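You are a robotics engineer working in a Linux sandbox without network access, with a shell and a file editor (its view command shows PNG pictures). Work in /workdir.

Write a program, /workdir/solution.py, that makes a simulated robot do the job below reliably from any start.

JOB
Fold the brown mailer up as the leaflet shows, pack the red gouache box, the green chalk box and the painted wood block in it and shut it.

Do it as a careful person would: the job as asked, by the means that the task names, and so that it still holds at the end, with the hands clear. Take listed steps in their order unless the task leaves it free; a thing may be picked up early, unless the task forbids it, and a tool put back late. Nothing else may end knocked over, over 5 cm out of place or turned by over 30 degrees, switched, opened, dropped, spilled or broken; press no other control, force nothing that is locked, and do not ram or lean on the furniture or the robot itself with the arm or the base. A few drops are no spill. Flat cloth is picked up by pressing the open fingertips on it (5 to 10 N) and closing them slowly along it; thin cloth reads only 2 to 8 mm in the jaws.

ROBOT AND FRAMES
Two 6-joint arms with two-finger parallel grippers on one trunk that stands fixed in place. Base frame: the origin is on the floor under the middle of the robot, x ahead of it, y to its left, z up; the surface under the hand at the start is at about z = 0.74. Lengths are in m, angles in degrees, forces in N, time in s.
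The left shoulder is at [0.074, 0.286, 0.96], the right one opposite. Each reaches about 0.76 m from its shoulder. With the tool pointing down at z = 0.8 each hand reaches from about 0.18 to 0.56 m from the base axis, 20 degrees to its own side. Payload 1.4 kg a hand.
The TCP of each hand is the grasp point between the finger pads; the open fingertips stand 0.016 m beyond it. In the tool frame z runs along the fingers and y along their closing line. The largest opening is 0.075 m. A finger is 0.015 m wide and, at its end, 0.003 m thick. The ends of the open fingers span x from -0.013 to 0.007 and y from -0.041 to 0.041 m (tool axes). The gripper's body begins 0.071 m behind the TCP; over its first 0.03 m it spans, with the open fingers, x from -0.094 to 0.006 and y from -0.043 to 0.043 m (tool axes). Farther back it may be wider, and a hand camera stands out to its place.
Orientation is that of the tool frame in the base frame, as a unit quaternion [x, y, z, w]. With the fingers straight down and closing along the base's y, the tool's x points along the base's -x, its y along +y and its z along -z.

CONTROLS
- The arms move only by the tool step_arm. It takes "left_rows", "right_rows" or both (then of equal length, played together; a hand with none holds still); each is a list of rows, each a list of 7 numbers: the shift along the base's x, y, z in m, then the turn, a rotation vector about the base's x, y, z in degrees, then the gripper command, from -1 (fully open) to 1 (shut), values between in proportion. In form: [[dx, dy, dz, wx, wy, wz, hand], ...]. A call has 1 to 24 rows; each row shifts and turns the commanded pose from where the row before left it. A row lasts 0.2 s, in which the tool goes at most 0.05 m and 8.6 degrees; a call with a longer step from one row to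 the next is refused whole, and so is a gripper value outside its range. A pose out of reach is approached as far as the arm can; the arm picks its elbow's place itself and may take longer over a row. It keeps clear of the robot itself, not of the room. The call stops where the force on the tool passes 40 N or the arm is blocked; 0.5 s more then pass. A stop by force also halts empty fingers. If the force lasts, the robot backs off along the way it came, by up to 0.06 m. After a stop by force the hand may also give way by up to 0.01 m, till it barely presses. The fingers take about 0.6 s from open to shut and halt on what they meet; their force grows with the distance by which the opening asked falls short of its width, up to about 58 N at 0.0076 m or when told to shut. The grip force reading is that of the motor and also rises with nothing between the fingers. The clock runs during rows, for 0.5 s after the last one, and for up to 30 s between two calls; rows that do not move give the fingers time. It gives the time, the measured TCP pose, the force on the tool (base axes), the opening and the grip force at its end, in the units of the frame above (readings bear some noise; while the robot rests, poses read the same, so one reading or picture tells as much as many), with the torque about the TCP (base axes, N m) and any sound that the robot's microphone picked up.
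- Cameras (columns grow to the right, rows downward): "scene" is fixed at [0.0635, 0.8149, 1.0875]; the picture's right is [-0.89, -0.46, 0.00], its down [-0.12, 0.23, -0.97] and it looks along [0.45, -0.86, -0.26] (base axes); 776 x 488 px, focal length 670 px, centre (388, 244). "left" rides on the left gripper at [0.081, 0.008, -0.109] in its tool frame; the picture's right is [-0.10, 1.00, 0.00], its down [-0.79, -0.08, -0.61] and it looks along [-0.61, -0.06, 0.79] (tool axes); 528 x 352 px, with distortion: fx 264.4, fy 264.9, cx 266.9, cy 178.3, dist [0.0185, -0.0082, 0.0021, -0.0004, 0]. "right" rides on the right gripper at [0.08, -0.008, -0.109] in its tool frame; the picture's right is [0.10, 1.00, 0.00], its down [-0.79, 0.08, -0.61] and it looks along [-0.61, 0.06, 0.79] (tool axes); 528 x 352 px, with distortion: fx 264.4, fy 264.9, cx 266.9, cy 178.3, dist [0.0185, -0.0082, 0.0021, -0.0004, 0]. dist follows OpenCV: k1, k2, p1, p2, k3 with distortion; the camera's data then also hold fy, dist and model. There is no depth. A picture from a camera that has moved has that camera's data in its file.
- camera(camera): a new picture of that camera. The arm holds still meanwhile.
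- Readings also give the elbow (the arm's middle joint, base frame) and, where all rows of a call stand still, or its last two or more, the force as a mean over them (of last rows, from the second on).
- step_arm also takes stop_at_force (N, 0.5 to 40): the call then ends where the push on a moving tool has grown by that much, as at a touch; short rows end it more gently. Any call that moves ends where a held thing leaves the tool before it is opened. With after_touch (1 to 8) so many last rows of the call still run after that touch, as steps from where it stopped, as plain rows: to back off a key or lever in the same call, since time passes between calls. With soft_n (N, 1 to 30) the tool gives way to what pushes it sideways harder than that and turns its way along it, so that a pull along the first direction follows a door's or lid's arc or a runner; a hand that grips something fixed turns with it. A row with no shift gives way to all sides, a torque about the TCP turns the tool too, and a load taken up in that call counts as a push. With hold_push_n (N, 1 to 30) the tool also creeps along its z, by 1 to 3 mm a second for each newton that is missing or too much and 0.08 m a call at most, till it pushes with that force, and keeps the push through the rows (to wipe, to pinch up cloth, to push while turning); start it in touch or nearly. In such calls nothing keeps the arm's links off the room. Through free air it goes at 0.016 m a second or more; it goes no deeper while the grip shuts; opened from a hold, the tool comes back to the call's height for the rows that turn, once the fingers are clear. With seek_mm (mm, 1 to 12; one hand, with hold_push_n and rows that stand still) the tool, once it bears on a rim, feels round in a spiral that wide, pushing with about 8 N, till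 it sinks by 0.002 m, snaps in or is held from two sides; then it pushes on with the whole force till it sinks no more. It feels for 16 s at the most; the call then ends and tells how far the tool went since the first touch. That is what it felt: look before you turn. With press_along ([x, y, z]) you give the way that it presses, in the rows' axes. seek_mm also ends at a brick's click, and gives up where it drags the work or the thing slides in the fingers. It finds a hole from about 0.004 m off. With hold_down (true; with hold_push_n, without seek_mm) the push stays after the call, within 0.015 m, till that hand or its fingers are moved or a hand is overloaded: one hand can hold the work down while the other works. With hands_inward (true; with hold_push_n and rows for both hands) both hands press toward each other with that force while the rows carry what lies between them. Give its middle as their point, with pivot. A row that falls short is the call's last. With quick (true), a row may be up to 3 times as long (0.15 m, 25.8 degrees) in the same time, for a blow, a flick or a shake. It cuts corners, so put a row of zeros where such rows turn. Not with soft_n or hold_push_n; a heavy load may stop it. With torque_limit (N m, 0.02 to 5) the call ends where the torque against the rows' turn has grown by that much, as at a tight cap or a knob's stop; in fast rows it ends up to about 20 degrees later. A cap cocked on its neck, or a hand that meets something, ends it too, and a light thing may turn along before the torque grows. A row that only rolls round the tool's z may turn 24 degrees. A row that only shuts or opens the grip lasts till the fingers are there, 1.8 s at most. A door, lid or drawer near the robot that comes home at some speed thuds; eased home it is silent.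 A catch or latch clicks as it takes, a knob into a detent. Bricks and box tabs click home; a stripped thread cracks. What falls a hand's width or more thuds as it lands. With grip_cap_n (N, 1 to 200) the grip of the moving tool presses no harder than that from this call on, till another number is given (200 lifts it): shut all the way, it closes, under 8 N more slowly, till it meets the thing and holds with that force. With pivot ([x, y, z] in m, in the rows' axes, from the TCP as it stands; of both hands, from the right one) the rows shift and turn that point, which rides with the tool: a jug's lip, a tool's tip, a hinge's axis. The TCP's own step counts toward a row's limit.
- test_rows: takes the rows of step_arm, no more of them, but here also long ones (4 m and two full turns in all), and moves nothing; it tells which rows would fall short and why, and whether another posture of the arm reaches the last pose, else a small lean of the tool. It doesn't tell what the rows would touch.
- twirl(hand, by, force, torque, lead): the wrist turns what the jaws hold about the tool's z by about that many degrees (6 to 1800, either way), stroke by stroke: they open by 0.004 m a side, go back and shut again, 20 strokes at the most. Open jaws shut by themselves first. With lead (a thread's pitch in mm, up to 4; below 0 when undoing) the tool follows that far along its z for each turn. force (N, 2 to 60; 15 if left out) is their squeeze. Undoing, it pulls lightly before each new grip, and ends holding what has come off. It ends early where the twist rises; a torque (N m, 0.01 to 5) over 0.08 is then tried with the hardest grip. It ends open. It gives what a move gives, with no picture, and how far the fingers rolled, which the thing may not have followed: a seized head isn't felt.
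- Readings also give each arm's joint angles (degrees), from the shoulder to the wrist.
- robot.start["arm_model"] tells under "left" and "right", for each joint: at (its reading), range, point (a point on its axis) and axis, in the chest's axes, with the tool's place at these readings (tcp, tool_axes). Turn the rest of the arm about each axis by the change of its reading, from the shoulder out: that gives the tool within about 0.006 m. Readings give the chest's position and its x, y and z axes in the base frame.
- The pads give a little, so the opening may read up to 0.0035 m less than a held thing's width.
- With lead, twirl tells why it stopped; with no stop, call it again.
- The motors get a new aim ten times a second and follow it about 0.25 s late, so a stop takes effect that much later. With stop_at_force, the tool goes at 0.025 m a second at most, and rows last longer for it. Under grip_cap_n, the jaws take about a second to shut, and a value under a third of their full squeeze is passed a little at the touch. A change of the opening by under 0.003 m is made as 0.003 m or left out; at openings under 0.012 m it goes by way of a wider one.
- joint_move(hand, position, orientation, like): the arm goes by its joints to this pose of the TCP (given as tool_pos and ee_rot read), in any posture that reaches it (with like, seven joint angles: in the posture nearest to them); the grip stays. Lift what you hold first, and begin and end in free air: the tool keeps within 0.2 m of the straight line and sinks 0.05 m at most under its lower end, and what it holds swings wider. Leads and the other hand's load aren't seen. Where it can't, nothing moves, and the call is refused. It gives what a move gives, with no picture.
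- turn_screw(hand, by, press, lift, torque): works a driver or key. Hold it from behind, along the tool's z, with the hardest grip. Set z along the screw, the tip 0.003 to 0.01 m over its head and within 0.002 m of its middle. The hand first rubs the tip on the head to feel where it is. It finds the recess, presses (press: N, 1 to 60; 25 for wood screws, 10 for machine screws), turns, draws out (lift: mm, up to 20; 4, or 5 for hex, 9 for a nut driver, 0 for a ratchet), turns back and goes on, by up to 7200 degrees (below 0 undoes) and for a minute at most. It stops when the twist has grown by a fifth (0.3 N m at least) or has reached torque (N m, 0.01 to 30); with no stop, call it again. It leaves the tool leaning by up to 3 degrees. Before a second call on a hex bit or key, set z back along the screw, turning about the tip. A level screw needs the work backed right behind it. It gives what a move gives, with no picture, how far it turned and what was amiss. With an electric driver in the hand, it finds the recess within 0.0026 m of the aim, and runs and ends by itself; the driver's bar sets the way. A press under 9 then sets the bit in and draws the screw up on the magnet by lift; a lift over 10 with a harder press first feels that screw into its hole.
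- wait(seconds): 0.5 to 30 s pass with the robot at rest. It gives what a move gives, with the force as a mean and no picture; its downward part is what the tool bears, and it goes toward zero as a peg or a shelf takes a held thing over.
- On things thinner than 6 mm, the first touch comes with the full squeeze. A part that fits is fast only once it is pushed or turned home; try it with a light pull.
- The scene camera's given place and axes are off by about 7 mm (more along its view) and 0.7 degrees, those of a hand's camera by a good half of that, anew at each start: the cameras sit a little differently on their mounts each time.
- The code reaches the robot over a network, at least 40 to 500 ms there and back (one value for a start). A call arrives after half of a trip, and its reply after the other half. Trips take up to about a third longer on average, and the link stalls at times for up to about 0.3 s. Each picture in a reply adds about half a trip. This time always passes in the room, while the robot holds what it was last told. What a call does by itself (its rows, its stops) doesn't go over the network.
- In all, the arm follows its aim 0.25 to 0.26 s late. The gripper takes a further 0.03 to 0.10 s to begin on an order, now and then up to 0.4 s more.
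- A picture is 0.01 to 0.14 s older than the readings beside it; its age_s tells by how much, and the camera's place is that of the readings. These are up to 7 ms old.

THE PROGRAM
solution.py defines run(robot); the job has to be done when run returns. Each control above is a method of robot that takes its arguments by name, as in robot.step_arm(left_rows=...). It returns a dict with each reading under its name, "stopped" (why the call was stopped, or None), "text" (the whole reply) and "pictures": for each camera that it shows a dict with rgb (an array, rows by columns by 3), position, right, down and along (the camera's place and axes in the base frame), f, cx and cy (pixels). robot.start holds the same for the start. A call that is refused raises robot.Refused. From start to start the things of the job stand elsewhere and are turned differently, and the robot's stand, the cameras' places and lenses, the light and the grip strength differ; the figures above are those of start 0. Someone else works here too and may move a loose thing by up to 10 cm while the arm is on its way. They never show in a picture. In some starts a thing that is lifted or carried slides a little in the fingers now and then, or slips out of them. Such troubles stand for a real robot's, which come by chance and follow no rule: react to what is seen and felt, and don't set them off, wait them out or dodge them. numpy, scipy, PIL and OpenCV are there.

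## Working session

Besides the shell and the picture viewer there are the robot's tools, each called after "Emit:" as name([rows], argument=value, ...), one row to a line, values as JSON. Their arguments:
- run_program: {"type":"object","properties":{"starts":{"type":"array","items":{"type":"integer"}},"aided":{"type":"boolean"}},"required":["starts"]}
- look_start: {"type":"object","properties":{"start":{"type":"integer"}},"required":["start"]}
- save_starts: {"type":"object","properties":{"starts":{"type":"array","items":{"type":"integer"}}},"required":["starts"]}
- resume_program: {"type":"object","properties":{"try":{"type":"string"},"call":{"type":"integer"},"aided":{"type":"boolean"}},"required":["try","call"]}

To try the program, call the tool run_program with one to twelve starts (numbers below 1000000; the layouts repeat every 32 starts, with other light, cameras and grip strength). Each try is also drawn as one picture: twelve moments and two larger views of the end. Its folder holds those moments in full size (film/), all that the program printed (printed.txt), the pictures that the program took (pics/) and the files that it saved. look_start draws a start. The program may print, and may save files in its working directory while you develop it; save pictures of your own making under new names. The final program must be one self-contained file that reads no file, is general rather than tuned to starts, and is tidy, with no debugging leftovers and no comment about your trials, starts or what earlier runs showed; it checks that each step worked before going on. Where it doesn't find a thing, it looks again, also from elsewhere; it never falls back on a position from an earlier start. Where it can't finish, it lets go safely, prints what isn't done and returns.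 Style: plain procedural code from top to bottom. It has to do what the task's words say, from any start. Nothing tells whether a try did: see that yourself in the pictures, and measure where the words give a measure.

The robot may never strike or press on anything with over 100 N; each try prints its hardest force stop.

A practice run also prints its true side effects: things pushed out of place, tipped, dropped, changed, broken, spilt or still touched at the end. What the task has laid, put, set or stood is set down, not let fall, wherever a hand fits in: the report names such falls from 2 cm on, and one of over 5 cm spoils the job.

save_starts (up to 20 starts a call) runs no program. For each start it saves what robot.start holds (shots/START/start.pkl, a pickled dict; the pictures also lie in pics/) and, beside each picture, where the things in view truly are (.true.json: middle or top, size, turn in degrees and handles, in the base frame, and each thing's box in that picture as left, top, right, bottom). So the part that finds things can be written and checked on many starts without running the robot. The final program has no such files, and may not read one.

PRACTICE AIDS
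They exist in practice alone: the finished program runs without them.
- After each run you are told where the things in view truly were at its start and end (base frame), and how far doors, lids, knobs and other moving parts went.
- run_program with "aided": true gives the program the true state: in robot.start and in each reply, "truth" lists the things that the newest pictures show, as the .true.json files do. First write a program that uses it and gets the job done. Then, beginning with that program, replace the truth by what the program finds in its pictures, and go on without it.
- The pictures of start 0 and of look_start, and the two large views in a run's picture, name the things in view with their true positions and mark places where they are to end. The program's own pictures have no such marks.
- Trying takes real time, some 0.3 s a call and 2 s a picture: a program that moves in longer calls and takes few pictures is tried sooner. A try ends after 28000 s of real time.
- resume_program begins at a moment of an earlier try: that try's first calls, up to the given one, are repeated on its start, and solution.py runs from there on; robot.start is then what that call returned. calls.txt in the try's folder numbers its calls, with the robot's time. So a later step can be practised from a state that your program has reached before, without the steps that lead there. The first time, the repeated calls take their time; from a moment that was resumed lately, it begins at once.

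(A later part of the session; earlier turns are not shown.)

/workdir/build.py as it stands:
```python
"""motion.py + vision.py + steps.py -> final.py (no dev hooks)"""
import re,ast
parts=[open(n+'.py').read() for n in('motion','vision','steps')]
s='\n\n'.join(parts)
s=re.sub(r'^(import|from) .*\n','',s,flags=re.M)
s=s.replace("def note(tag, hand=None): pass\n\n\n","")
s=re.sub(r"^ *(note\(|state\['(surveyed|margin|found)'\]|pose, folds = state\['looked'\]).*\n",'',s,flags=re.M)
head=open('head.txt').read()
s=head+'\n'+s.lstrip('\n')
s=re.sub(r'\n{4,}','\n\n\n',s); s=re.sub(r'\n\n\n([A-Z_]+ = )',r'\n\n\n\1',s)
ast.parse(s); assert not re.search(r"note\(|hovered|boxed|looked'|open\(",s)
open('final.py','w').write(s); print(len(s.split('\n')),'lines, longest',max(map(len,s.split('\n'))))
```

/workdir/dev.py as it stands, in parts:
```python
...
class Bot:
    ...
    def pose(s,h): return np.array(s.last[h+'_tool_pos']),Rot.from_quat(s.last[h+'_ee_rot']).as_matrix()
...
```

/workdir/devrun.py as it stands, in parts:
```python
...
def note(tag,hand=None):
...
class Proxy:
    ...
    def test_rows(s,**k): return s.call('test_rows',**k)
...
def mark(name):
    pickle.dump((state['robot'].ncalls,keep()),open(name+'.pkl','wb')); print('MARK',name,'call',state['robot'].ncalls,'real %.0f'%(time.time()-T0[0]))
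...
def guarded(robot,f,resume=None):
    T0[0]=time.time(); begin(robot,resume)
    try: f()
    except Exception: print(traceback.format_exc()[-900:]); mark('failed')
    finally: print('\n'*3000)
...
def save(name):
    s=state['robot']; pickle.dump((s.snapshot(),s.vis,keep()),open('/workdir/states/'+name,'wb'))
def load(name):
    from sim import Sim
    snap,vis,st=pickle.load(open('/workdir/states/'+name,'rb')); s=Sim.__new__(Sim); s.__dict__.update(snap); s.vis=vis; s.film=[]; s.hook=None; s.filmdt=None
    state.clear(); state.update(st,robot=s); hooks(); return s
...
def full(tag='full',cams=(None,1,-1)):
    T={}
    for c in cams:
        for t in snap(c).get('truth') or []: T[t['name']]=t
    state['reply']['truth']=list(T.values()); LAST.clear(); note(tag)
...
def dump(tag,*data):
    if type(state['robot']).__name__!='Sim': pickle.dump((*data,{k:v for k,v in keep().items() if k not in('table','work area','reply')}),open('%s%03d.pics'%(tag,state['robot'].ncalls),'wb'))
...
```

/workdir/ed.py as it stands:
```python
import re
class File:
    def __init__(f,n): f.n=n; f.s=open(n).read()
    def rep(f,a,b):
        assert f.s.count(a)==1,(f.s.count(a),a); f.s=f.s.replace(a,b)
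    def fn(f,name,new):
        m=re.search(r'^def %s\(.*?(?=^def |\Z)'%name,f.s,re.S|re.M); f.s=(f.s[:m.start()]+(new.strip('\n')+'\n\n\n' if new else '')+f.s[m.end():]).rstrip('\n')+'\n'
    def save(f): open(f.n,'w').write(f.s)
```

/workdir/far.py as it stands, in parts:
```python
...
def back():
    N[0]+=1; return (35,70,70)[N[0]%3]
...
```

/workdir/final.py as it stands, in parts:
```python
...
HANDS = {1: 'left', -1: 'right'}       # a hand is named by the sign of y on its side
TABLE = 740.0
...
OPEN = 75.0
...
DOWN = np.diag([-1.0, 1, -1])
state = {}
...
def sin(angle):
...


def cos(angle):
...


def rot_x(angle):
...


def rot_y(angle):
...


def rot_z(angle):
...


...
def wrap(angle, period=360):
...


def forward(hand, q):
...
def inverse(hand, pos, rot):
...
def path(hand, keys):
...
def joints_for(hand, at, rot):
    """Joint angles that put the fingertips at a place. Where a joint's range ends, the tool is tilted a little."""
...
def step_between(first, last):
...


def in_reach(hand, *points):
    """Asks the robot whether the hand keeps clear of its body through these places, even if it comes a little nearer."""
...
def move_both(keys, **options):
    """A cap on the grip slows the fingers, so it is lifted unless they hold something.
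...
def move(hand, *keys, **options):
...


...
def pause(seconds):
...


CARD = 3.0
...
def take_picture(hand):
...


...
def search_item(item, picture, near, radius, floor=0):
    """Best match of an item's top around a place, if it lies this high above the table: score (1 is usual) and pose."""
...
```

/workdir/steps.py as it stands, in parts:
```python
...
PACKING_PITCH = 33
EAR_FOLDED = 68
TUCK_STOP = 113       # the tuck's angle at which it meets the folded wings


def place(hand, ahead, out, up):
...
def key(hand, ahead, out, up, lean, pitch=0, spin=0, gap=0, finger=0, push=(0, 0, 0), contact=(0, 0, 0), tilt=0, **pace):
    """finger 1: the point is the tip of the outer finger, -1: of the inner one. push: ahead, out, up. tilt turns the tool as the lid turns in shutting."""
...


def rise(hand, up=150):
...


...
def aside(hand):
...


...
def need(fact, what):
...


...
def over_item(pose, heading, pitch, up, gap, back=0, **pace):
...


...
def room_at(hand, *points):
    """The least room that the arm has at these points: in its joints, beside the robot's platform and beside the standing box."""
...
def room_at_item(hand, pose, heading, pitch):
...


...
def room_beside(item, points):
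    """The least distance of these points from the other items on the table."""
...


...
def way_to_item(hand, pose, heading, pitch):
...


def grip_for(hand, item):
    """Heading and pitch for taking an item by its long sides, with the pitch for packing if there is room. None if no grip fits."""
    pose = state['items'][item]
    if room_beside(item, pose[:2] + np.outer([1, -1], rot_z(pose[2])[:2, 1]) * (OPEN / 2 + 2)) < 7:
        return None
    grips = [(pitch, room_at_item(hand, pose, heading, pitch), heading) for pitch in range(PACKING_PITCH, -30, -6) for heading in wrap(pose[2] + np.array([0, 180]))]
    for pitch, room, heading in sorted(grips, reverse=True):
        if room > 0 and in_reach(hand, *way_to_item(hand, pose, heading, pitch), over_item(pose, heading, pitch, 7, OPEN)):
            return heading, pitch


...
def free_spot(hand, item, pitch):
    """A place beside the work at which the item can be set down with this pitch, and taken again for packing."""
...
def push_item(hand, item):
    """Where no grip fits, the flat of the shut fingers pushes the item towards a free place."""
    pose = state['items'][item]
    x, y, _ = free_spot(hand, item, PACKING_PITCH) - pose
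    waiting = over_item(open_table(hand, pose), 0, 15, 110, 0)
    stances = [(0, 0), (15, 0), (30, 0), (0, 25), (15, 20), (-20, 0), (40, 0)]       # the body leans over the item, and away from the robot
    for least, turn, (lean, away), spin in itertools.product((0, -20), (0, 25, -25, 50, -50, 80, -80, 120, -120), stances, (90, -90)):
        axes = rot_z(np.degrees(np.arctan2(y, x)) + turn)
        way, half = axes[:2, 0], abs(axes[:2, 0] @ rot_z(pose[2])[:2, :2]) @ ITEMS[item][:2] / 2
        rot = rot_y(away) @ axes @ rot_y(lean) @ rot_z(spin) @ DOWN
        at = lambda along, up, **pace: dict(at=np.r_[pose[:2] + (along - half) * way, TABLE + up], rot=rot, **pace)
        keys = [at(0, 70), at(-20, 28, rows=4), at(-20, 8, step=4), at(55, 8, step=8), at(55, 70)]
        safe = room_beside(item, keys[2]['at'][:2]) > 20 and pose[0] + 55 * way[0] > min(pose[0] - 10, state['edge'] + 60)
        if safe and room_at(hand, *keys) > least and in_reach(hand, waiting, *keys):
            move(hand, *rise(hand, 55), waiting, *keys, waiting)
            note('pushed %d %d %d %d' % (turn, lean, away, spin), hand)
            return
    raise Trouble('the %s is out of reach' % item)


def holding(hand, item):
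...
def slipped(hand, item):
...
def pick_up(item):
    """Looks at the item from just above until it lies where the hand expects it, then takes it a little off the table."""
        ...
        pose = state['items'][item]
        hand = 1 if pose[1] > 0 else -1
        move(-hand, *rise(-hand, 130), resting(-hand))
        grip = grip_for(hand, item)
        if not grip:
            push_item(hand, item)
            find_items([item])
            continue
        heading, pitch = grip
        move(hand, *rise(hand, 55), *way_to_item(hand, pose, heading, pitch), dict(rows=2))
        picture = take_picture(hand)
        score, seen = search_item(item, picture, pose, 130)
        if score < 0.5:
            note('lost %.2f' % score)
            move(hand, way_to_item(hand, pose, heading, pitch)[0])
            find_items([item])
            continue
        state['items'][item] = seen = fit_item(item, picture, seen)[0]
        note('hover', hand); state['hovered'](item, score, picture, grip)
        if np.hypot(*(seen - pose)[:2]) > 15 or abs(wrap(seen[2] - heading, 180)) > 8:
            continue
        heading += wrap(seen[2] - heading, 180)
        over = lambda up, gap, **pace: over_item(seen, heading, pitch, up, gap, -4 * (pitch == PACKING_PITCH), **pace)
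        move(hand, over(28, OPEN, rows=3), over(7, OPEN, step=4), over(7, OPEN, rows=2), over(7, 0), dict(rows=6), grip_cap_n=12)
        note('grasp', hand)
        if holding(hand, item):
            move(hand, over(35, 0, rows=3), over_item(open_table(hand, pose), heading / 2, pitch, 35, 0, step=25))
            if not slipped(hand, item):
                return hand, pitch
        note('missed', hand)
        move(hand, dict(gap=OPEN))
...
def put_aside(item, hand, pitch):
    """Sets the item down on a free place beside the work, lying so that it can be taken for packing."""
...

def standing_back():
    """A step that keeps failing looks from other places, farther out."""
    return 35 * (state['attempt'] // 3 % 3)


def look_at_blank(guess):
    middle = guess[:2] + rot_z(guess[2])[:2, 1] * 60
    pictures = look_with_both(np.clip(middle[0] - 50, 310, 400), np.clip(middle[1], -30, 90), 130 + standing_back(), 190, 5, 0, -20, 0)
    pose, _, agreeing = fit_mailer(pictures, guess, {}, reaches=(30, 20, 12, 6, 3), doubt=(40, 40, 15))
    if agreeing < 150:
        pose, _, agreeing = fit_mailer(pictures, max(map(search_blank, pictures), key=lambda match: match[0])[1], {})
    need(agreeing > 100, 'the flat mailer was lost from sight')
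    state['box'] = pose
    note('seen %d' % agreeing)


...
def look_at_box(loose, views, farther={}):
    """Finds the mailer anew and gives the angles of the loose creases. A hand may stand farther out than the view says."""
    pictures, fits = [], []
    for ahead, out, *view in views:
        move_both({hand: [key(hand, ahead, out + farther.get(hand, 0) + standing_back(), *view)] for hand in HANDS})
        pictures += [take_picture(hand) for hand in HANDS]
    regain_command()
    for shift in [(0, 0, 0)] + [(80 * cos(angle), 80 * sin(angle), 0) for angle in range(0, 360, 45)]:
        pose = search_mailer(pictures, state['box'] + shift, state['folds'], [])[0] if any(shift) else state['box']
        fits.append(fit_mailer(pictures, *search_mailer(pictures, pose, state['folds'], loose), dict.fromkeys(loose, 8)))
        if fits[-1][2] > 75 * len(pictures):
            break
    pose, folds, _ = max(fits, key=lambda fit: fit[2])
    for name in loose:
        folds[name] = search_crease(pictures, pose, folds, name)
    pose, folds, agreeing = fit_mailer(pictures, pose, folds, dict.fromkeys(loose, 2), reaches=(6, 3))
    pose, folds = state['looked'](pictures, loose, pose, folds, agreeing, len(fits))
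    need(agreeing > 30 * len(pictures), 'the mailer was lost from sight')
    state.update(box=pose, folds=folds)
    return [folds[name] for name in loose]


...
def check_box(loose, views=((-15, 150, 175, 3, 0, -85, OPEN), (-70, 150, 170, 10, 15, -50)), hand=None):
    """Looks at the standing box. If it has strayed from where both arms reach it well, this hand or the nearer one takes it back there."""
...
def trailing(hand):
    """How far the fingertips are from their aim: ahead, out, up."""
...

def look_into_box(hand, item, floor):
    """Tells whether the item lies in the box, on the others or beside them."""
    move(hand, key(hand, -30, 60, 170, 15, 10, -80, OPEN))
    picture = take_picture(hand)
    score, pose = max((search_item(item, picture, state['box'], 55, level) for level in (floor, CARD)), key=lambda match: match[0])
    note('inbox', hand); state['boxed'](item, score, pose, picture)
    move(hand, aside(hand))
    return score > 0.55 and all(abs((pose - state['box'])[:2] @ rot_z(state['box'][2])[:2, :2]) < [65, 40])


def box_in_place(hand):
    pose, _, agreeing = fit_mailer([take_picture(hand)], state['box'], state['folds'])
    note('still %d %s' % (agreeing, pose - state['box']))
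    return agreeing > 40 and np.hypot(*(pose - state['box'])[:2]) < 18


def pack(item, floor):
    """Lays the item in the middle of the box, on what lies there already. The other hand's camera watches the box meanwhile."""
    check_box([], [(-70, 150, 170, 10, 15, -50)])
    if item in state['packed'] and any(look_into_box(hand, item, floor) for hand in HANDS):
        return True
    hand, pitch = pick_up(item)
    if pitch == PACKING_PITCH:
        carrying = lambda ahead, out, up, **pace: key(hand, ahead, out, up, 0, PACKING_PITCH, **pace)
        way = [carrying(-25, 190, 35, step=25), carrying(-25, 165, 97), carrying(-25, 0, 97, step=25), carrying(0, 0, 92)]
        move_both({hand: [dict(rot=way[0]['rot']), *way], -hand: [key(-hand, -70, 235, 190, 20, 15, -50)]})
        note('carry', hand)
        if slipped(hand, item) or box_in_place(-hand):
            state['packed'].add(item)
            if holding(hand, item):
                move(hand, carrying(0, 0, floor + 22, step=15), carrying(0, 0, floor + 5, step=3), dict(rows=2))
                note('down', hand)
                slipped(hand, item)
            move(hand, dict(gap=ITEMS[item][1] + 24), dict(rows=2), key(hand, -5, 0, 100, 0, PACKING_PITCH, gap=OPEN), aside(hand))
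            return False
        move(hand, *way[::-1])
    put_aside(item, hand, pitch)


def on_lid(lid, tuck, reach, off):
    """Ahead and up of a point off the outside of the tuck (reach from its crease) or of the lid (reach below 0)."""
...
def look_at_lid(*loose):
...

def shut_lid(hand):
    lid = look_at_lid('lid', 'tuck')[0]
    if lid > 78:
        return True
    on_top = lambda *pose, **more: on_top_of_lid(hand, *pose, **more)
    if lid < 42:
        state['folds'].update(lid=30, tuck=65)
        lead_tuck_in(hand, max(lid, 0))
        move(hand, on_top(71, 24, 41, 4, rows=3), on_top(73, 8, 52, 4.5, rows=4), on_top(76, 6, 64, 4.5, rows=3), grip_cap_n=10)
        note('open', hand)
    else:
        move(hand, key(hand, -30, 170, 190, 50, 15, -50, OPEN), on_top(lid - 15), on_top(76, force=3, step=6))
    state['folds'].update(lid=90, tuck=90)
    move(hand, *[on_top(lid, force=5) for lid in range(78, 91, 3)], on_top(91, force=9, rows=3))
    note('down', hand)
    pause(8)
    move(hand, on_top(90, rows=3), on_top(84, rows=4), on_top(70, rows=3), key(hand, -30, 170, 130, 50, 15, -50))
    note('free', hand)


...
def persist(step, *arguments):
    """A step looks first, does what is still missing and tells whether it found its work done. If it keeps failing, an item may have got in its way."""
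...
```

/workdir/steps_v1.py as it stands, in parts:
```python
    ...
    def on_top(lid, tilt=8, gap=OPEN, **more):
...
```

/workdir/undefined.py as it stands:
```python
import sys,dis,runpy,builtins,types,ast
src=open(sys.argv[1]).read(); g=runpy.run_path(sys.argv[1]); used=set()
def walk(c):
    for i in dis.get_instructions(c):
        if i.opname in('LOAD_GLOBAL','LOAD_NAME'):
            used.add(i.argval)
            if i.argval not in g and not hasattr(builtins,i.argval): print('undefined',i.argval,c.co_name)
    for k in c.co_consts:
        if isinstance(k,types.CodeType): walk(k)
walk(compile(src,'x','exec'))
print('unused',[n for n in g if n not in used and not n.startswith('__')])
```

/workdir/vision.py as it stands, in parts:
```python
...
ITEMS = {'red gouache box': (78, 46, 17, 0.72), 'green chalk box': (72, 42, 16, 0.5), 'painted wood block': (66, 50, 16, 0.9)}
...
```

View /workdir/v/s.png

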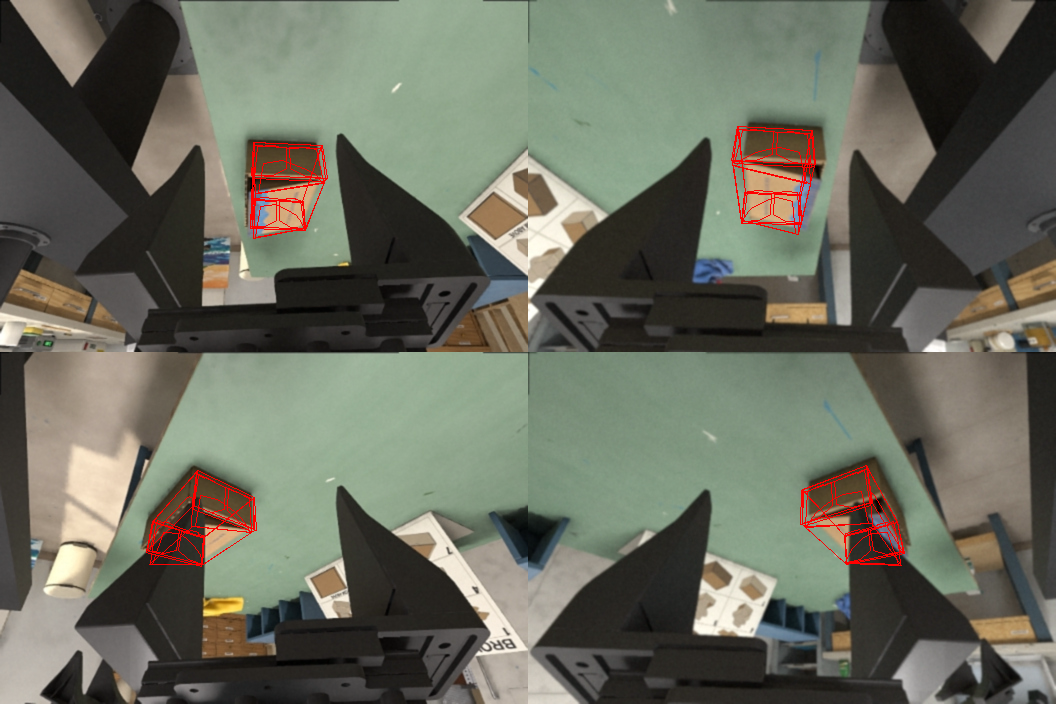

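```bash
cd /workdir && cat > n1.py <<'E'
from devrun import *
n,st=pickle.load(open('runs/073_start119/failed.pkl','rb')); state.update(st)
print(state['items'],state['edge'],state['box'])
def pushes(hand,pose,item,goal):
    x,y,_=goal-pose; out=[]
    for turn,(lean,away),spin in itertools.product((0,25,-25,50,-50,80,-80),[(0,0),(15,0),(30,0),(0,25),(15,20),(-20,0),(40,0)],(90,-90)):
        axes=rot_z(np.degrees(np.arctan2(y,x))+turn); way,half=axes[:2,0],abs(axes[:2,0]@rot_z(pose[2])[:2,:2])@ITEMS[item][:2]/2
        rot=rot_y(away)@axes@rot_y(lean)@rot_z(spin)@DOWN
        at=lambda along,up:dict(at=np.r_[pose[:2]+(along-half)*way,TABLE+up],rot=rot)
        keys=[at(0,70),at(-20,28),at(-20,8),at(55,8),at(55,70)]
        safe=pose[0]+55*way[0]>min(pose[0]-10,state['edge']+60)
        if safe: out.append((round(room_at(hand,*keys)),round(np.degrees(np.arctan2(y,x))+turn),lean,away,spin))
    return sorted(out,reverse=True)
item='red gouache box'; pose=state['items'][item]; goal=free_spot(-1,item,33); print(goal)
for h in(-1,1): print(h,pushes(h,pose,item,goal)[:8])
for x in(170,190,210):
    for y in(-60,-120,-180,-240,-300,-360):
        o='%d %4d'%(x,y)
        for yaw in(0,45,90,135):
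            P=np.array([x,y,yaw],float)
            o+=' | grip %3.0f own %3d far %3d'%(max(room_at_item(-1,P,h,p) for p in range(33,-30,-6) for h in wrap(yaw+np.array([0,180]))),pushes(-1,P,item,goal)[0][0],pushes(1,P,item,goal)[0][0])
        print(o)
E
python3 n1.py; grep -n "pushed" runs/06*/printed.txt | cut -c1-140; python3 - <<'E'
import json,glob
for n in range(32):
    T={}
    for f in glob.glob('/workdir/shots/%d/pics/*.true.json'%n):
        j=json.load(open(f))
        for t in (j if isinstance(j,list) else j.get('things',j.get('truth',[]))): T[t['name']]=t
    print(n,*['%s %4.0f %4.0f'%(k[:3],*[1000*v for v in T[k]['centre'][:2]]) for k in('red gouache box','green chalk box','painted wood block') if k in T],end=' ;  ' if n%2==0 else '\n')
E
```

```text
{'red gouache box': array([ 184.3, -122.4,   46.5]), 'green chalk box': array([ 342. , -160.4,  173.7]), 'painted wood block': array([288.3, 492.5, 120.6])} 135.0 [ 317.   166.6 -131.2]
runs/067_start25/printed.txt:6: 41  49 pushed 0 30 90 r e(-4,2,-2) w1 F(3,-1,1) g0
runs/067_start25/printed.txt:8: 48  62 pushed 0 0 90 r e(-1,0,-4) w1 F(3,-2,0) g0
0 red  404 -341 gre  543 -325 pai  441  316 ;  1 red  320 -252 gre  551 -225 pai  412  461
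2 red  329 -324 gre  488 -299 pai  483  386 ;  3 red  364 -321 gre  501 -307 pai  466  424
4 red  335 -217 gre  448 -181 pai  286  497 ;  5 red  375 -299 gre  564 -279 pai  472  367
6 red  226 -385 gre  346 -372 pai  380  318 ;  7 red  313 -257 gre  411 -271 pai  383  428
8 red  309 -351 gre  411 -318 pai  408  362 ;  9 red  369 -243 gre  595 -264 pai  443  405
10 red  439 -248 gre  592 -261 pai  431  420 ;  11 red  252 -318 gre  391 -344 pai  375  361
12 red  418 -347 gre  578 -342 pai  526  372 ;  13 red  363 -204 gre  493 -181 pai  387  497
14 red  382 -271 gre  575 -212 pai  490  429 ;  15 red  382 -353 gre  550 -374 pai  470  342
16 red  315 -229 gre  434 -251 pai  351  447 ;  17 red  337 -212 gre  421 -168 pai  332  448
18 red  241 -254 gre  439 -213 pai  315  423 ;  19 red  306 -337 gre  552 -372 pai  466  360
20 red  350 -359 gre  529 -394 pai  481  250 ;  21 red  261 -343 gre  430 -350 pai  371  339
22 red  360 -296 gre  593 -301 pai  478  335 ;  23 red  222 -162 gre  351 -154 pai  287  491
24 red  396 -319 gre  546 -266 pai  459  414 ;  25 red  272 -252 gre  492 -270 pai  377  397
26 red  329 -369 gre  482 -409 pai  448  294 ;  27 red  402 -345 gre  512 -354 pai  448  341
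28 red  326 -273 gre  458 -255 pai  335  425 ;  29 red  296 -361 gre  422 -412 pai  286  293
30 red  374 -356 gre  491 -345 pai  386  364 ;  31 red  364 -300 gre  507 -370 pai  383  357Traceback (most recent call last):
  File "/workdir/motion.py", line 182, in in_reach
    return 'fall short' not in state['robot'].test_rows(**{HANDS[hand] + '_rows': rows})['text']
                               ~~~~~^^^^^^^^^
KeyError: 'robot'

During handling of the above exception, another exception occurred:

Traceback (most recent call last):
  File "/workdir/n1.py", line 14, in <module>
    item='red gouache box'; pose=state['items'][item]; goal=free_spot(-1,item,33); print(goal)
                                                            ~~~~~~~~~^^^^^^^^^^^^
  File "/workdir/steps.py", line 194, in free_spot
    if min(room_at_item(hand, spot, 0, tilt) for tilt in (pitch, PACKING_PITCH)) > 4 and in_reach(hand, *way_to_item(hand, spot, 0, PACKING_PITCH)):
                                                                                         ~~~~~~~~^^^^^^^^^^^^^^^^^^^^^^^^^^^^^^^^^^^^^^^^^^^^^^^^^^
  File "/workdir/motion.py", line 183, in in_reach
    except (Trouble, state['robot'].Refused):
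                     ~~~~~^^^^^^^^^
KeyError: 'robot'
```

```bash
cd /workdir && sed -i "s/^print(state\['items'\],state/steps.in_reach=lambda *a:True\nprint(state['items'],state/" n1.py && python3 n1.py; python3 - <<'E'
import glob,re,numpy as np
# how far and which way was the red box moved by the other worker?
for f in sorted(glob.glob('/workdir/runs/06[2356]_start*/printed.txt')+glob.glob('/workdir/runs/073*/printed.txt')):
    t=open(f).read(); e=re.search(r'edge ([\d.]+)',t)
    L=[l[:110] for l in t.split('\n') if 'lost' in l or re.search(r'score [\d.]+ at',l)]
    if any('lost' in l for l in L): print(f[14:-12],e[1],[re.sub(r'\s+',' ',l)[:55] for l in L[:3]])
E
```

```text
{'red gouache box': array([ 184.3, -122.4,   46.5]), 'green chalk box': array([ 342. , -160.4,  173.7]), 'painted wood block': array([288.3, 492.5, 120.6])} 135.0 [ 317.   166.6 -131.2]
[ 396. -367.    0.]
-1 [(-17, -24, 40, 0, 90), (-20, -24, 15, 20, 90), (-25, 1, 40, 0, 90), (-25, 1, 40, 0, -90), (-26, -99, 0, 25, 90), (-27, 1, 15, 20, -90), (-30, 1, 15, 20, 90), (-31, -74, 0, 25, 90)]
1 [(-20, -24, 15, 20, 90), (-26, -99, 0, 25, 90), (-27, 1, 15, 20, -90), (-31, 1, 40, 0, -90), (-31, -74, 0, 25, 90), (-33, 1, 30, 0, -90), (-35, 31, 15, 20, -90), (-35, -24, 30, 0, 90)]
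170  -60 | grip -29 own -28 far -30 | grip -28 own -30 far -30 | grip -25 own -25 far -25 | grip -28 own -30 far -30
170 -120 | grip -29 own -29 far -29 | grip -28 own -29 far -29 | grip -25 own -25 far -25 | grip -28 own -29 far -29
170 -180 | grip -29 own -25 far -31 | grip -28 own -25 far -29 | grip -25 own -25 far -28 | grip -28 own -25 far -31
170 -240 | grip -29 own -27 far -45 | grip -28 own -30 far -45 | grip -25 own -25 far -45 | grip -28 own -28 far -45
170 -300 | grip -29 own -25 far -45 | grip -28 own -25 far -45 | grip -25 own -25 far -45 | grip -28 own -25 far -45
170 -360 | grip -29 own -30 far -45 | grip -28 own -30 far -45 | grip -25 own -25 far -45 | grip -28 own -30 far -45
190  -60 | grip -18 own -20 far -20 | grip -13 own -19 far -19 | grip -25 own -15 far -15 | grip -13 own -15 far -15
190 -120 | grip -18 own -23 far -25 | grip -13 own -15 far -15 | grip -25 own -16 far -18 | grip -13 own -18 far -18
190 -180 | grip -18 own -17 far -26 | grip -13 own -15 far -30 | grip -25 own -15 far -29 | grip -13 own -18 far -26
190 -240 | grip -18 own -15 far -45 | grip -13 own -16 far -45 | grip -25 own -15 far -45 | grip -13 own -15 far -43
190 -300 | grip -18 own -15 far -45 | grip -13 own -15 far -45 | grip -25 own -15 far -45 | grip -13 own -16 far -45
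190 -360 | grip -18 own -19 far -45 | grip -13 own -15 far -45 | grip -25 own -15 far -45 | grip -13 own -15 far -45
210  -60 | grip   0 own  -9 far  -9 | grip   5 own  -1 far -10 | grip -20 own  -3 far  -7 | grip   5 own  -8 far  -8
210 -120 | grip   0 own  -8 far -13 | grip   5 own  -2 far -12 | grip -20 own  -2 far  -7 | grip   5 own  -3 far  -3
210 -180 | grip   0 own  -7 far -18 | grip   5 own  -6 far -15 | grip -20 own  -1 far -14 | grip   5 own  -1 far  -5
210 -240 | grip   0 own  -9 far -32 | grip   5 own  -1 far -29 | grip -20 own  -3 far -32 | grip   5 own  -7 far -18
210 -300 | grip   0 own  -8 far -45 | grip   5 own  -6 far -45 | grip -20 own  -1 far -45 | grip   5 own   0 far -45
210 -360 | grip   0 own -10 far -45 | grip   5 own  -3 far -45 | grip -20 own  -3 far -45 | grip   5 own  -7 far -45
065_start72 177.0 [' green score 1.11 at [ 403.3 -316.6 111.1] err [-7.7 1.', ' red g score 1.00 at [ 298.6 -354.5 161. ] err [-10.4 -', '333 708 lost 0.58']
065_start74 279.0 [' red g score 0.87 at [ 370.1 -262.5 75.4] err [ 10.1 -1', ' red g score 0.85 at [ 368. -265. 75.9] err [ 8. -14. 0', ' red g score 0.97 at [ 395.8 -367.4 -0.9] err [ 9.8 -10']
066_start87 129.0 ['112 149 lost 0.60', '126 170 lost 0.58', '140 192 lost 0.59']
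073_start101 282.0 [' red g score 0.81 at [ 364.3 -306.6 38.3] err [-10.7 -7', ' red g score 0.86 at [ 394.5 -368.7 0.8] err [-10.5 -2.', '321 698 lost 0.21']
073_start119 135.0 [' 49 57 lost 0.50']
```

```bash
cd /workdir && cat > solution.py <<'E'
import sys; sys.path.insert(0,'/workdir')
from devrun import *
def ok(hand,at,rot):
    arm=state[hand]; pts=[dict(at=np.array([300,at[1],TABLE+90]),rot=rot),dict(at=at,rot=rot)]
    try: joints=[joints_for(hand,p['at']-arm['shift'],p['rot'])-arm['offsets'] for p in pts]
    except Trouble: return 'J'
    if inverse(hand,at-16*rot[:,2],rot)[1]<1: return 'J'
    poses=[arm['command']]+[(*forward(hand,q),OPEN) for q in joints]
    try: t=state['robot'].test_rows(**{HANDS[hand]+'_rows':[step_between(*p).tolist() for p in zip(poses,poses[1:])]})['text']
    except state['robot'].Refused: return 'R'
    TEXT.add(re.sub(r'[\d.]+','N',t)[:200])
    return '' if 'fall short' not in t else 'B' if 'body' in t else 'O'
TEXT=set()
def go():
    out=[]
    for y in(-120,-300):
        for head,away,side in itertools.product(range(-150,181,30),(0,15,30,45),(-25,0,25)):
            rot=rot_y(away)@rot_x(side)@rot_z(head)@DOWN; lo,hi=130,226; P=lambda x:np.array([x,y,TABLE+8.]); why=ok(-1,P(hi),rot)
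            if why: out.append((y,head,away,side,None,why)); continue
            while hi-lo>3:
                m=(lo+hi)/2; w=ok(-1,P(m),rot)
                if w: lo,why=m,w
                else: hi=m
            out.append((y,head,away,side,hi,why,room_at(-1,dict(at=P(hi),rot=rot))))
            pickle.dump(out,open('probe.pkl','wb'))
    pickle.dump(out,open('probe.pkl','wb')); print(*TEXT,sep='\n')
def run(robot): guarded(robot,go,('073_start119','failed'))
E
python3 -c "import ast;ast.parse(open('/workdir/solution.py').read())"
```

```text
(no output)
```

Emit:
resume_program(try="073_start119", call=276, aided=true)

```text
start 119: the program ran to its end; ended at 381 s after 962 calls; force stops 0; side effects: none; picture: runs/074_start119/film.png
truly, at the start (base frame, m): brown mailer middle [0.32, 0.168, 0.741], turned -131.0 degrees; red gouache box middle [0.222, -0.162, 0.748], turned -136.0 degrees; brown mailer inside top [0.323, 0.165, 0.743], turned -131.0 degrees; green chalk box middle [0.351, -0.154, 0.748], turned -6.0 degrees; painted wood block middle [0.287, 0.491, 0.748], turned -59.0 degrees; brown mailer right back ear middle [0.315, 0.024, 0.741], turned to 0.0 degrees (shut 90.0, open 0.0); brown mailer right wall top middle [0.214, 0.044, 0.741], turned to 0.0 degrees (shut 90.0, open 0.0); brown mailer right inner wall middle [0.19, 0.016, 0.741], turned to 0.0 degrees (shut 90.0, open 0.0); brown mailer right outer wall middle [0.239, 0.073, 0.741], turned to -0.0 degrees (shut 90.0, open 0.0); brown mailer right lid wing middle [0.388, -0.03, 0.741], turned to 0.0 degrees (shut 90.0, open 0.0); brown mailer back wall middle [0.39, 0.108, 0.741], turned to -0.0 degrees (shut 90.0, open 0.0); brown mailer right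 front ear middle [0.179, 0.141, 0.741], turned to -0.0 degrees (shut 90.0, open 0.0); brown mailer lid middle [0.457, 0.05, 0.741], turned to -0.0 degrees (shut 90.0, open 0.0); brown mailer left front ear middle [0.326, 0.312, 0.741], turned to -0.0 degrees (shut 90.0, open 0.0); brown mailer front wall middle [0.252, 0.227, 0.741], turned to 0.0 degrees (shut 90.0, open 0.0); brown mailer left outer wall middle [0.402, 0.263, 0.741], turned to -0.0 degrees (shut 90.0, open 0.0)
truly, at the end (base frame, m): brown mailer middle [0.32, 0.168, 0.741], turned -131.0 degrees; red gouache box middle [0.189, -0.116, 0.748], turned -133.0 degrees; brown mailer inside top [0.323, 0.165, 0.743], turned -131.0 degrees; green chalk box middle [0.351, -0.154, 0.748], turned -6.0 degrees; painted wood block middle [0.287, 0.491, 0.748], turned -59.0 degrees; brown mailer left front ear middle [0.326, 0.312, 0.741], turned to -0.0 degrees (shut 90.0, open 0.0); brown mailer left outer wall middle [0.402, 0.263, 0.741], turned to -0.0 degrees (shut 90.0, open 0.0); brown mailer left wall top middle [0.427, 0.292, 0.741], turned to 0.0 degrees (shut 90.0, open 0.0); brown mailer left inner wall middle [0.451, 0.32, 0.741], turned to 0.0 degrees (shut 90.0, open 0.0); brown mailer front wall middle [0.252, 0.227, 0.741], turned to 0.0 degrees (shut 90.0, open 0.0); brown mailer left back ear middle [0.462, 0.195, 0.741], turned to 0.0 degrees (shut 90.0, open 0.0); yellow cloth middle [0.527, -0.425, 0.761], its own corners [[0.469, -0.4, 0.741], [0.499, -0.51, 0.741], [0.558, -0.515, 0.741], [0.622, -0.313, 0.741]], 27% lying open; brown mailer back wall middle [0.39, 0.108, 0.741], turned to -0.0 degrees (shut 90.0, open 0.0); brown mailer right front ear middle [0.179, 0.141, 0.741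], turned to -0.0 degrees (shut 90.0, open 0.0); brown mailer left lid wing middle [0.526, 0.13, 0.741], turned to 0.0 degrees (shut 90.0, open 0.0); brown mailer right outer wall middle [0.239, 0.073, 0.741], turned to -0.0 degrees (shut 90.0, open 0.0)
truly, parts that move: brown mailer right back ear turns from 90 (shut) to 0 (open) degrees: 0 at the start, 0 to 0 on the way, 0 at the end; brown mailer right wall top turns from 90 (shut) to 0 (open) degrees: 0 at the start, 0 to 0 on the way, 0 at the end; brown mailer right inner wall turns from 90 (shut) to 0 (open) degrees: 0 at the start, 0 to 0 on the way, 0 at the end; brown mailer right outer wall turns from 90 (shut) to 0 (open) degrees: -0 at the start, -0 to -0 on the way, -0 at the end; brown mailer right lid wing turns from 90 (shut) to 0 (open) degrees: 0 at the start, 0 to 0 on the way, 0 at the end; brown mailer back wall turns from 90 (shut) to 0 (open) degrees: -0 at the start, -0 to -0 on the way, -0 at the end; brown mailer right front ear turns from 90 (shut) to 0 (open) degrees: -0 at the start, -0 to -0 on the way, -0 at the end; brown mailer lid turns from 90 (shut) to 0 (open) degrees: -0 at the start, -0 to -0 on the way, -0 at the end
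```

```bash
cd /workdir && cp final_070.py solution.py; d=$(ls -dt runs/*/ | head -1); echo $d; grep -v '^$' $d/printed.txt | cut -c1-220 | head; python3 - $d <<'E'
import pickle,sys
R=pickle.load(open(sys.argv[1]+'probe.pkl','rb'))
for y in(-120,-300):
    print('y',y,'  columns: away 0,15,30,45 x side -25,0,25')
    for h in range(-150,181,30):
        r=[x for x in R if x[0]==y and x[1]==h]
        if any(x[4] for x in r): print('%4d'%h,*[('%3d%s%+3d'%(x[4],x[5] or ' ',x[6]) if x[4] else '   %s   '%x[5])+(' |' if i%3==2 else '') for i,x in enumerate(r)])
E
```

```text
runs/074_start119/
right hand would fall short: row N (row N: the arm would meet the robot's body; short by N m and N degrees; another posture of the arm reaches the last pose)
right hand would fall short: row N (row N: the arm would meet the robot's body; short by N m and N degrees; no clear posture reaches the last pose from here; it does with the tool turned by [-N, N, N]
right hand would fall short: row N (row N: the arm would meet the robot's body; short by N m and N degrees; no clear posture reaches the last pose from here; it does with the tool turned by [-N, -N, N
right hand would fall short: row N (row N: the arm would meet the robot's body; short by N m and N degrees; no clear posture reaches the last pose from here)
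right hand would fall short: row N (row N: the arm would meet the robot's body; short by N m and N degrees; no clear posture reaches the last pose from here; it does with the tool turned by [N, N, N] 
right hand would fall short: row N (row N: the arm would meet the robot's body; short by N m and N degrees; no clear posture reaches the last pose from here; it does with the tool turned by [N, N, -N]
right hand would fall short: row N (row N: the arm would meet the robot's body; short by N m and N degrees; no clear posture reaches the last pose from here; it does with the tool turned by [-N, N, -N
every row is in reach
y -120   columns: away 0,15,30,45 x side -25,0,25
 -90    J       J    226B -4 |    J       J    217B -4 |    J    202J -6 205B -4 | 193J -6 178B -1 190B -5 |
 -60    B    220B-19 217B-20 | 202B-12 199B -3 202B +7 | 187B -1 184B+18 187B+19 |    J    178B+13 181B+16 |
 -30    B    202B-45 199B-45 | 187B-45 184B-38 187B-32 | 172B-37 172B-19 178B -8 |    J    163B -2 169B +4 |
   0 181B-45 175B-45 172B-45 | 166B-45 163B-35 160B-45 | 151B-38 151B-27 148B-38 |    J    133 -23 133 -36 |
  30 205B-45 202B-45    B    | 193B-31 184B-38 211B-31 | 184B -3 175B-16 181B-28 |    J    163B -2 160B-15 |
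  60    B    226B-13 223B-16 | 214B+18 205B +2 199B-15 | 199B+11 190B+24 187B -1 |    J    181B+16 181B+16 |
  90    B       B       B    | 223B +1 214B +3 211B +9 | 208B -1 196B +8 196B+24 |    J    187B+16 187B+22 |
 120    B       B       B    |    B       B       B    |    B    214B -6 202B-10 |    J    190B -1 187B +6 |
 150    B       B       B    |    B       B       B    |    B    220B-11    J    |    J       J       J    |
y -300   columns: away 0,15,30,45 x side -25,0,25
-120    J       B       B    |    J       B       B    |    J    211B -9    B    |    J       J    205B -5 |
 -90 226B -4 223B -7 223B -7 | 202B +0 202B -8 214B -7 | 184B+11 181B -6 202B -7 | 175B+10 172B +7 190B -5 |
 -60 223B-16 214B-25 217B-20 | 196B-18 193B -9 199B +4 | 181B -7 181B+15 187B+19 | 172B +7 172B +7 175B+10 |
 -30    B    193B-45 196B-45 | 211B-31 178B-38 184B-32 | 166B-43 166B-24 175B-11 | 157B-18 157B -8 163B -2 |
   0    B    202B-45    B    | 160B-45 157B-35 157B-45 | 145B-38 142B-27 145B-38 | 133 -36 133 -23 133 -36 |
  30 196B-45 193B-45    B    | 187B-32 175B-38 211B-31 | 175B-11 166B-24 181B-28 | 166B +1 157B -8 154B-21 |
  60 220B-17 217B-22 217B-22 | 205B+10 196B -6 196B-18 | 193B+25 181B+15 181B -7 | 184B+19 175B+10 172B +7 |
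  90    B    226B -4 223B -7 | 214B -7 205B -5 205B +3 | 202B -7 187B +0 187B+11 | 190B -5 181B+16 181B+13 |
 120    B       B       J    |    B       B       J    |    B    208B-12    J    | 208B -2 184B -7    J    |
```

```bash
cd /workdir && cat > p.py <<'E'
from ed import File
f=File('steps.py')
f.fn('grip_for','''
def toward_far_end(pose, off):
    return pose + off * rot_z(wrap(pose[2], 180))[:, 0]


def grip_for(hand, item):
    """Heading and pitch for taking an item by its long sides, with the pitch for packing if there is room, and how far off its middle.
    Close to the robot only the far end can be taken. None if no grip fits."""
    for off, steepest_pitch in [(0, PACKING_PITCH), (ITEMS[item][0] / 2 - 13, PACKING_PITCH - 6)]:
        pose = toward_far_end(state['items'][item], off)
        if room_beside(item, pose[:2] + np.outer([1, -1], rot_z(pose[2])[:2, 1]) * (OPEN / 2 + 2)) < 7:
            continue
        grips = [(pitch, room_at_item(hand, pose, heading, pitch), heading) for pitch in range(steepest_pitch, -30, -6) for heading in wrap(pose[2] + np.array([0, 180]))]
        for pitch, room, heading in sorted(grips, reverse=True):
            if room > 0 and in_reach(hand, *way_to_item(hand, pose, heading, pitch), over_item(pose, heading, pitch, 7, OPEN)):
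                return heading, pitch, off
''')
f.rep('''        heading, pitch = grip
        move(hand, *rise(hand, 55), *way_to_item(hand, pose, heading, pitch), dict(rows=2))''','''        heading, pitch, off = grip
        move(hand, *rise(hand, 55), *way_to_item(hand, toward_far_end(pose, off), heading, pitch), dict(rows=2))''')
f.rep("over_item(seen, heading, pitch, up, gap, -4","over_item(toward_far_end(seen, off), heading, pitch, up, gap, -4")
f.rep("(15, 20), (-20, 0), (40, 0)] ","(15, 20), (-20, 0), (40, 0), (0, 38)] ")
f.save()
E
python3 p.py && cat > n2.py <<'E'
from devrun import *
n,st=pickle.load(open('runs/073_start119/failed.pkl','rb')); state.update(st)
steps.in_reach=lambda *a:True
item='red gouache box'; print(grip_for(-1,item))
goal=free_spot(-1,item,33)
def pushes(hand,pose,item,goal):
    x,y,_=goal-pose; out=[]
    for turn,(lean,away),spin in itertools.product((0,25,-25,50,-50,80,-80,120,-120),[(0,0),(15,0),(30,0),(0,25),(15,20),(-20,0),(40,0),(0,38)],(90,-90)):
        axes=rot_z(np.degrees(np.arctan2(y,x))+turn); way,half=axes[:2,0],abs(axes[:2,0]@rot_z(pose[2])[:2,:2])@ITEMS[item][:2]/2
        rot=rot_y(away)@axes@rot_y(lean)@rot_z(spin)@DOWN
        at=lambda along,up:dict(at=np.r_[pose[:2]+(along-half)*way,TABLE+up],rot=rot)
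        keys=[at(0,70),at(-20,28),at(-20,8),at(55,8),at(55,70)]
        if pose[0]+55*way[0]>min(pose[0]-10,state['edge']+60): out.append((round(room_at(hand,*keys)),round(np.degrees(np.arctan2(y,x))+turn),lean,away,spin))
    return sorted(out,reverse=True)
for x in(175,185,195,205):
    for y in(-120,-240,-360):
        o='%d %4d'%(x,y)
        for yaw in(0,30,60,90,120,150):
            P=np.array([x,y,yaw],float); Q=toward_far_end(P,26)
            g=max((room_at_item(-1,Q,h,p),p) for p in range(27,-30,-6) for h in wrap(yaw+np.array([0,180]))); p=pushes(-1,P,item,goal)[0]
            o+=' | g%3.0f p%3d %4d/%d/%d'%(g[0],*p[:4])
        print(o)
E
python3 n2.py
```

```text
None
175 -120 | g -8 p -6  -98/0/38 | g -9 p -4  -98/0/38 | g-12 p -4  -98/0/38 | g-25 p -4  -98/0/38 | g-12 p -4  -98/0/38 | g -9 p -5  -98/0/38
175 -240 | g -8 p -3   90/0/38 | g -9 p -3   90/0/38 | g-12 p -3   90/0/38 | g-25 p -3   90/0/38 | g-12 p -3   90/0/38 | g -9 p -3   90/0/38
175 -360 | g -8 p -9  -82/0/38 | g -9 p-10  -82/0/38 | g-12 p-11  -82/0/38 | g-25 p-10  -82/0/38 | g-12 p-11  -82/0/38 | g -9 p-10  -82/0/38
185 -120 | g  1 p  3  -99/0/38 | g  0 p  5  -99/0/38 | g -3 p  6  -99/0/38 | g-25 p  5  -99/0/38 | g -3 p  6  -99/0/38 | g  0 p  4  -99/0/38
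185 -240 | g  1 p  6   89/0/38 | g  0 p  5   89/0/38 | g -3 p  5   89/0/38 | g-25 p  5   89/0/38 | g -3 p  5   89/0/38 | g  0 p  5   89/0/38
185 -360 | g  1 p  1  -82/0/38 | g  0 p  0  -82/0/38 | g -3 p -2  -82/0/38 | g-25 p -1  -82/0/38 | g -3 p -2  -82/0/38 | g  0 p -1  -82/0/38
195 -120 | g 11 p  5  -76/0/38 | g 10 p  5  -76/0/38 | g  7 p  3  -76/0/38 | g-25 p  3  -76/0/38 | g  7 p  3  -76/0/38 | g 10 p  3   69/0/38
195 -240 | g 11 p 14   88/0/38 | g 10 p 14   88/0/38 | g  7 p 14   88/0/38 | g-25 p 14   88/0/38 | g  7 p 14   88/0/38 | g 10 p 14   88/0/38
195 -360 | g 11 p 10  -82/0/38 | g 10 p  9  -82/0/38 | g  7 p  8  -82/0/38 | g-25 p  8  -82/0/38 | g  7 p  8  -82/0/38 | g 10 p  8  -82/0/38
205 -120 | g 19 p 11  -77/0/38 | g 11 p 11  -77/0/38 | g 10 p 11  -77/0/38 | g-25 p 11  -77/0/38 | g 16 p 11  -77/0/38 | g 19 p 11  -77/0/38
205 -240 | g 20 p 14   86/0/38 | g 19 p 14   86/0/38 | g 16 p 15  -84/0/38 | g-25 p 14   86/0/38 | g 16 p 15  -84/0/38 | g 19 p 14   86/0/38
205 -360 | g 20 p 14   78/0/38 | g 19 p 14   78/0/38 | g 16 p 14   78/0/38 | g-25 p 14   78/0/38 | g 16 p 14   78/0/38 | g 19 p 14   78/0/38
```

```bash
cd /workdir && cat > p.py <<'E'
from ed import File
f=File('steps.py')
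f.rep("for off, steepest_pitch in [(0, PACKING_PITCH), (ITEMS[item][0] / 2 - 13, PACKING_PITCH - 6)]:","for off, first, least in [(0, PACKING_PITCH, 0), (ITEMS[item][0] / 2 - 13, PACKING_PITCH - 6, -8)]:")
f.rep("range(steepest_pitch, -30, -6)","range(first, -30, -6)")
f.rep("if room > 0 and in_reach(hand, *way_to_item","if room > least and in_reach(hand, *way_to_item")
f.rep("(0, 25, -25, 50, -50, 80, -80, 120, -120), stances","sorted(range(-120, 121, 12), key=abs), stances")
f.rep("> min(pose[0] - 10, state['edge'] + 60)","> min(pose[0], state['edge'] + 60)")
f.fn('standing_back','''
def standing_back():
    """After a look that did not show the mailer, and when a step keeps failing, the hands look from farther out."""
    return 45 * (state['vain looks'] % 3 or state['attempt'] in (6, 8))


def need_sight(found):
    state['vain looks'] = 0 if found else state['vain looks'] + 1
    need(found, 'the mailer was lost from sight')
''')
f.rep("need(agreeing > 100, 'the flat mailer was lost from sight')","need_sight(agreeing > 100)")
f.rep("need(agreeing > 30 * len(pictures), 'the mailer was lost from sight')","need_sight(agreeing > 30 * len(pictures))")
f.rep("state['vain looks'] % 3","state.get('vain looks', 0) % 3")
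f.rep("else state['vain looks'] + 1","else state.get('vain looks', 0) + 1")
f.fn('look_into_box','''
def look_into_box(hand, item, floor):
    """Where the item lies in the box, on the others or beside them: ahead, out and turn. None if it is not seen there."""
    move(hand, key(hand, -30, 60, 170, 15, 10, -80, OPEN))
    picture = take_picture(hand)
    move(hand, aside(hand))
    for level in (floor, CARD):
        score, pose = search_item(item, picture, state['box'], 55, level)
        note('inbox', hand); state['boxed'](item, score, pose, picture)
        ahead, left = (pose - state['box'])[:2] @ rot_z(wrap(state['box'][2], 90))[:2, :2]
        if score > 0.55 and abs(ahead) < 40 and abs(left) < 65:
            return ahead, hand * left, wrap(pose[2] - state['box'][2] + 90, 180)


def packing(hand, ahead, out, up, **more):
    return key(hand, ahead, out, up, 0, PACKING_PITCH, **more)


def leave_item(hand, item):
    move(hand, dict(gap=ITEMS[item][1] + 24), dict(rows=2), packing(hand, -5, 0, 100, gap=OPEN), aside(hand))


def make_way_for_tuck(hand, item, floor, ahead, out, turn):
    """Takes an item that lies too near the front wall anew and moves it back. Tells whether it could stay where it was."""
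    length, width, *_ = ITEMS[item]
    if ahead - (length * cos(turn) + width * abs(sin(turn))) / 2 > -TUCK_WAY or abs(out) > 20 or abs(turn) > 12:
        return True
    shift = min(5 - ahead, 15)
    over = lambda ahead, up, gap=0, **pace: packing(hand, ahead, out, up, gap=gap, **pace)
    move(hand, over(-25, 105, OPEN), over(0, 92, OPEN), over(0, floor + 28, OPEN, step=15), over(0, floor + 8, OPEN, step=4), dict(rows=2))
    move(hand, dict(gap=0), dict(rows=6), grip_cap_n=12)
    note('regrip', hand)
    if holding(hand, item):
        move(hand, over(0, floor + 16, rows=3), over(shift, floor + 16, step=5), over(shift, floor + 6, step=3), dict(rows=2))
        note('moved', hand)
    leave_item(hand, item)
''')
f.fn('pack','''
def pack(item, floor):
    """Lays the item in the middle of the box, on what lies there already. The other hand's camera watches the box meanwhile."""
    check_box([], [(-70, 150, 170, 10, 15, -50)])
    for hand in HANDS:
        lying = item in state['packed'] and look_into_box(hand, item, floor)
        if lying:
            return state['attempt'] > 7 or make_way_for_tuck(hand, item, floor, *lying)
    hand, pitch = pick_up(item)
    if pitch == PACKING_PITCH:
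        way = [packing(hand, -25, 190, 35, step=25), packing(hand, -25, 165, 97), packing(hand, -25, 0, 97, step=25), packing(hand, 0, 0, 92)]
        move_both({hand: [dict(rot=way[0]['rot']), *way], -hand: [key(-hand, -70, 235, 190, 20, 15, -50)]})
        note('carry', hand)
        if slipped(hand, item) or box_in_place(-hand):
            state['packed'].add(item)
            if holding(hand, item):
                move(hand, packing(hand, 0, 0, floor + 22, step=15), packing(hand, 0, 0, floor + 5, step=3), dict(rows=2))
                note('down', hand)
                slipped(hand, item)
            leave_item(hand, item)
            return False
        move(hand, *way[::-1])
    put_aside(item, hand, pitch)
''')
f.rep("TUCK_STOP = 113       # the tuck's angle at which it meets the folded wings\n","TUCK_STOP = 113       # the tuck's angle at which it meets the folded wings\nTUCK_WAY = 45       # items keep within this of the box's middle, or the tuck may land on them\n")
f.rep('''def shut_lid(hand):
    lid = look_at_lid('lid', 'tuck')[0]
    if lid > 78:
''','''def shut_lid(hand):
    """The lid is shut if the finger has felt it go all the way down, and a look shows that it has stayed there."""
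    lid = look_at_lid('lid', 'tuck')[0]
    if lid > 78 and state.get('lid down'):
''')
f.rep("on_top(lid - 15), on_top(76, force=3, step=6))","on_top(min(lid, 75) - 15), on_top(76, force=3, step=6))")
f.rep('''    note('down', hand)
    pause(8)
''','''    note('down', hand)
    state['lid down'] = trailing(hand)[2] < 0
    pause(8)
''')
f.save()
E
python3 p.py && python3 build.py && python3 undefined.py final.py && cat > solution.py <<'E'
import sys; sys.path.insert(0,'/workdir')
from devrun import *
def go():
    state['attempt']=0; need(persist(clear_work_area),'cleared'); mark('cleared'); full('end')
def run(robot): guarded(robot,go,('073_start119','failed'))
E
python3 n2.py | head -1
```

```text
1610 lines, longest 180
unused ['run']
(np.float64(46.507816588481234), -27, 26.0)
```

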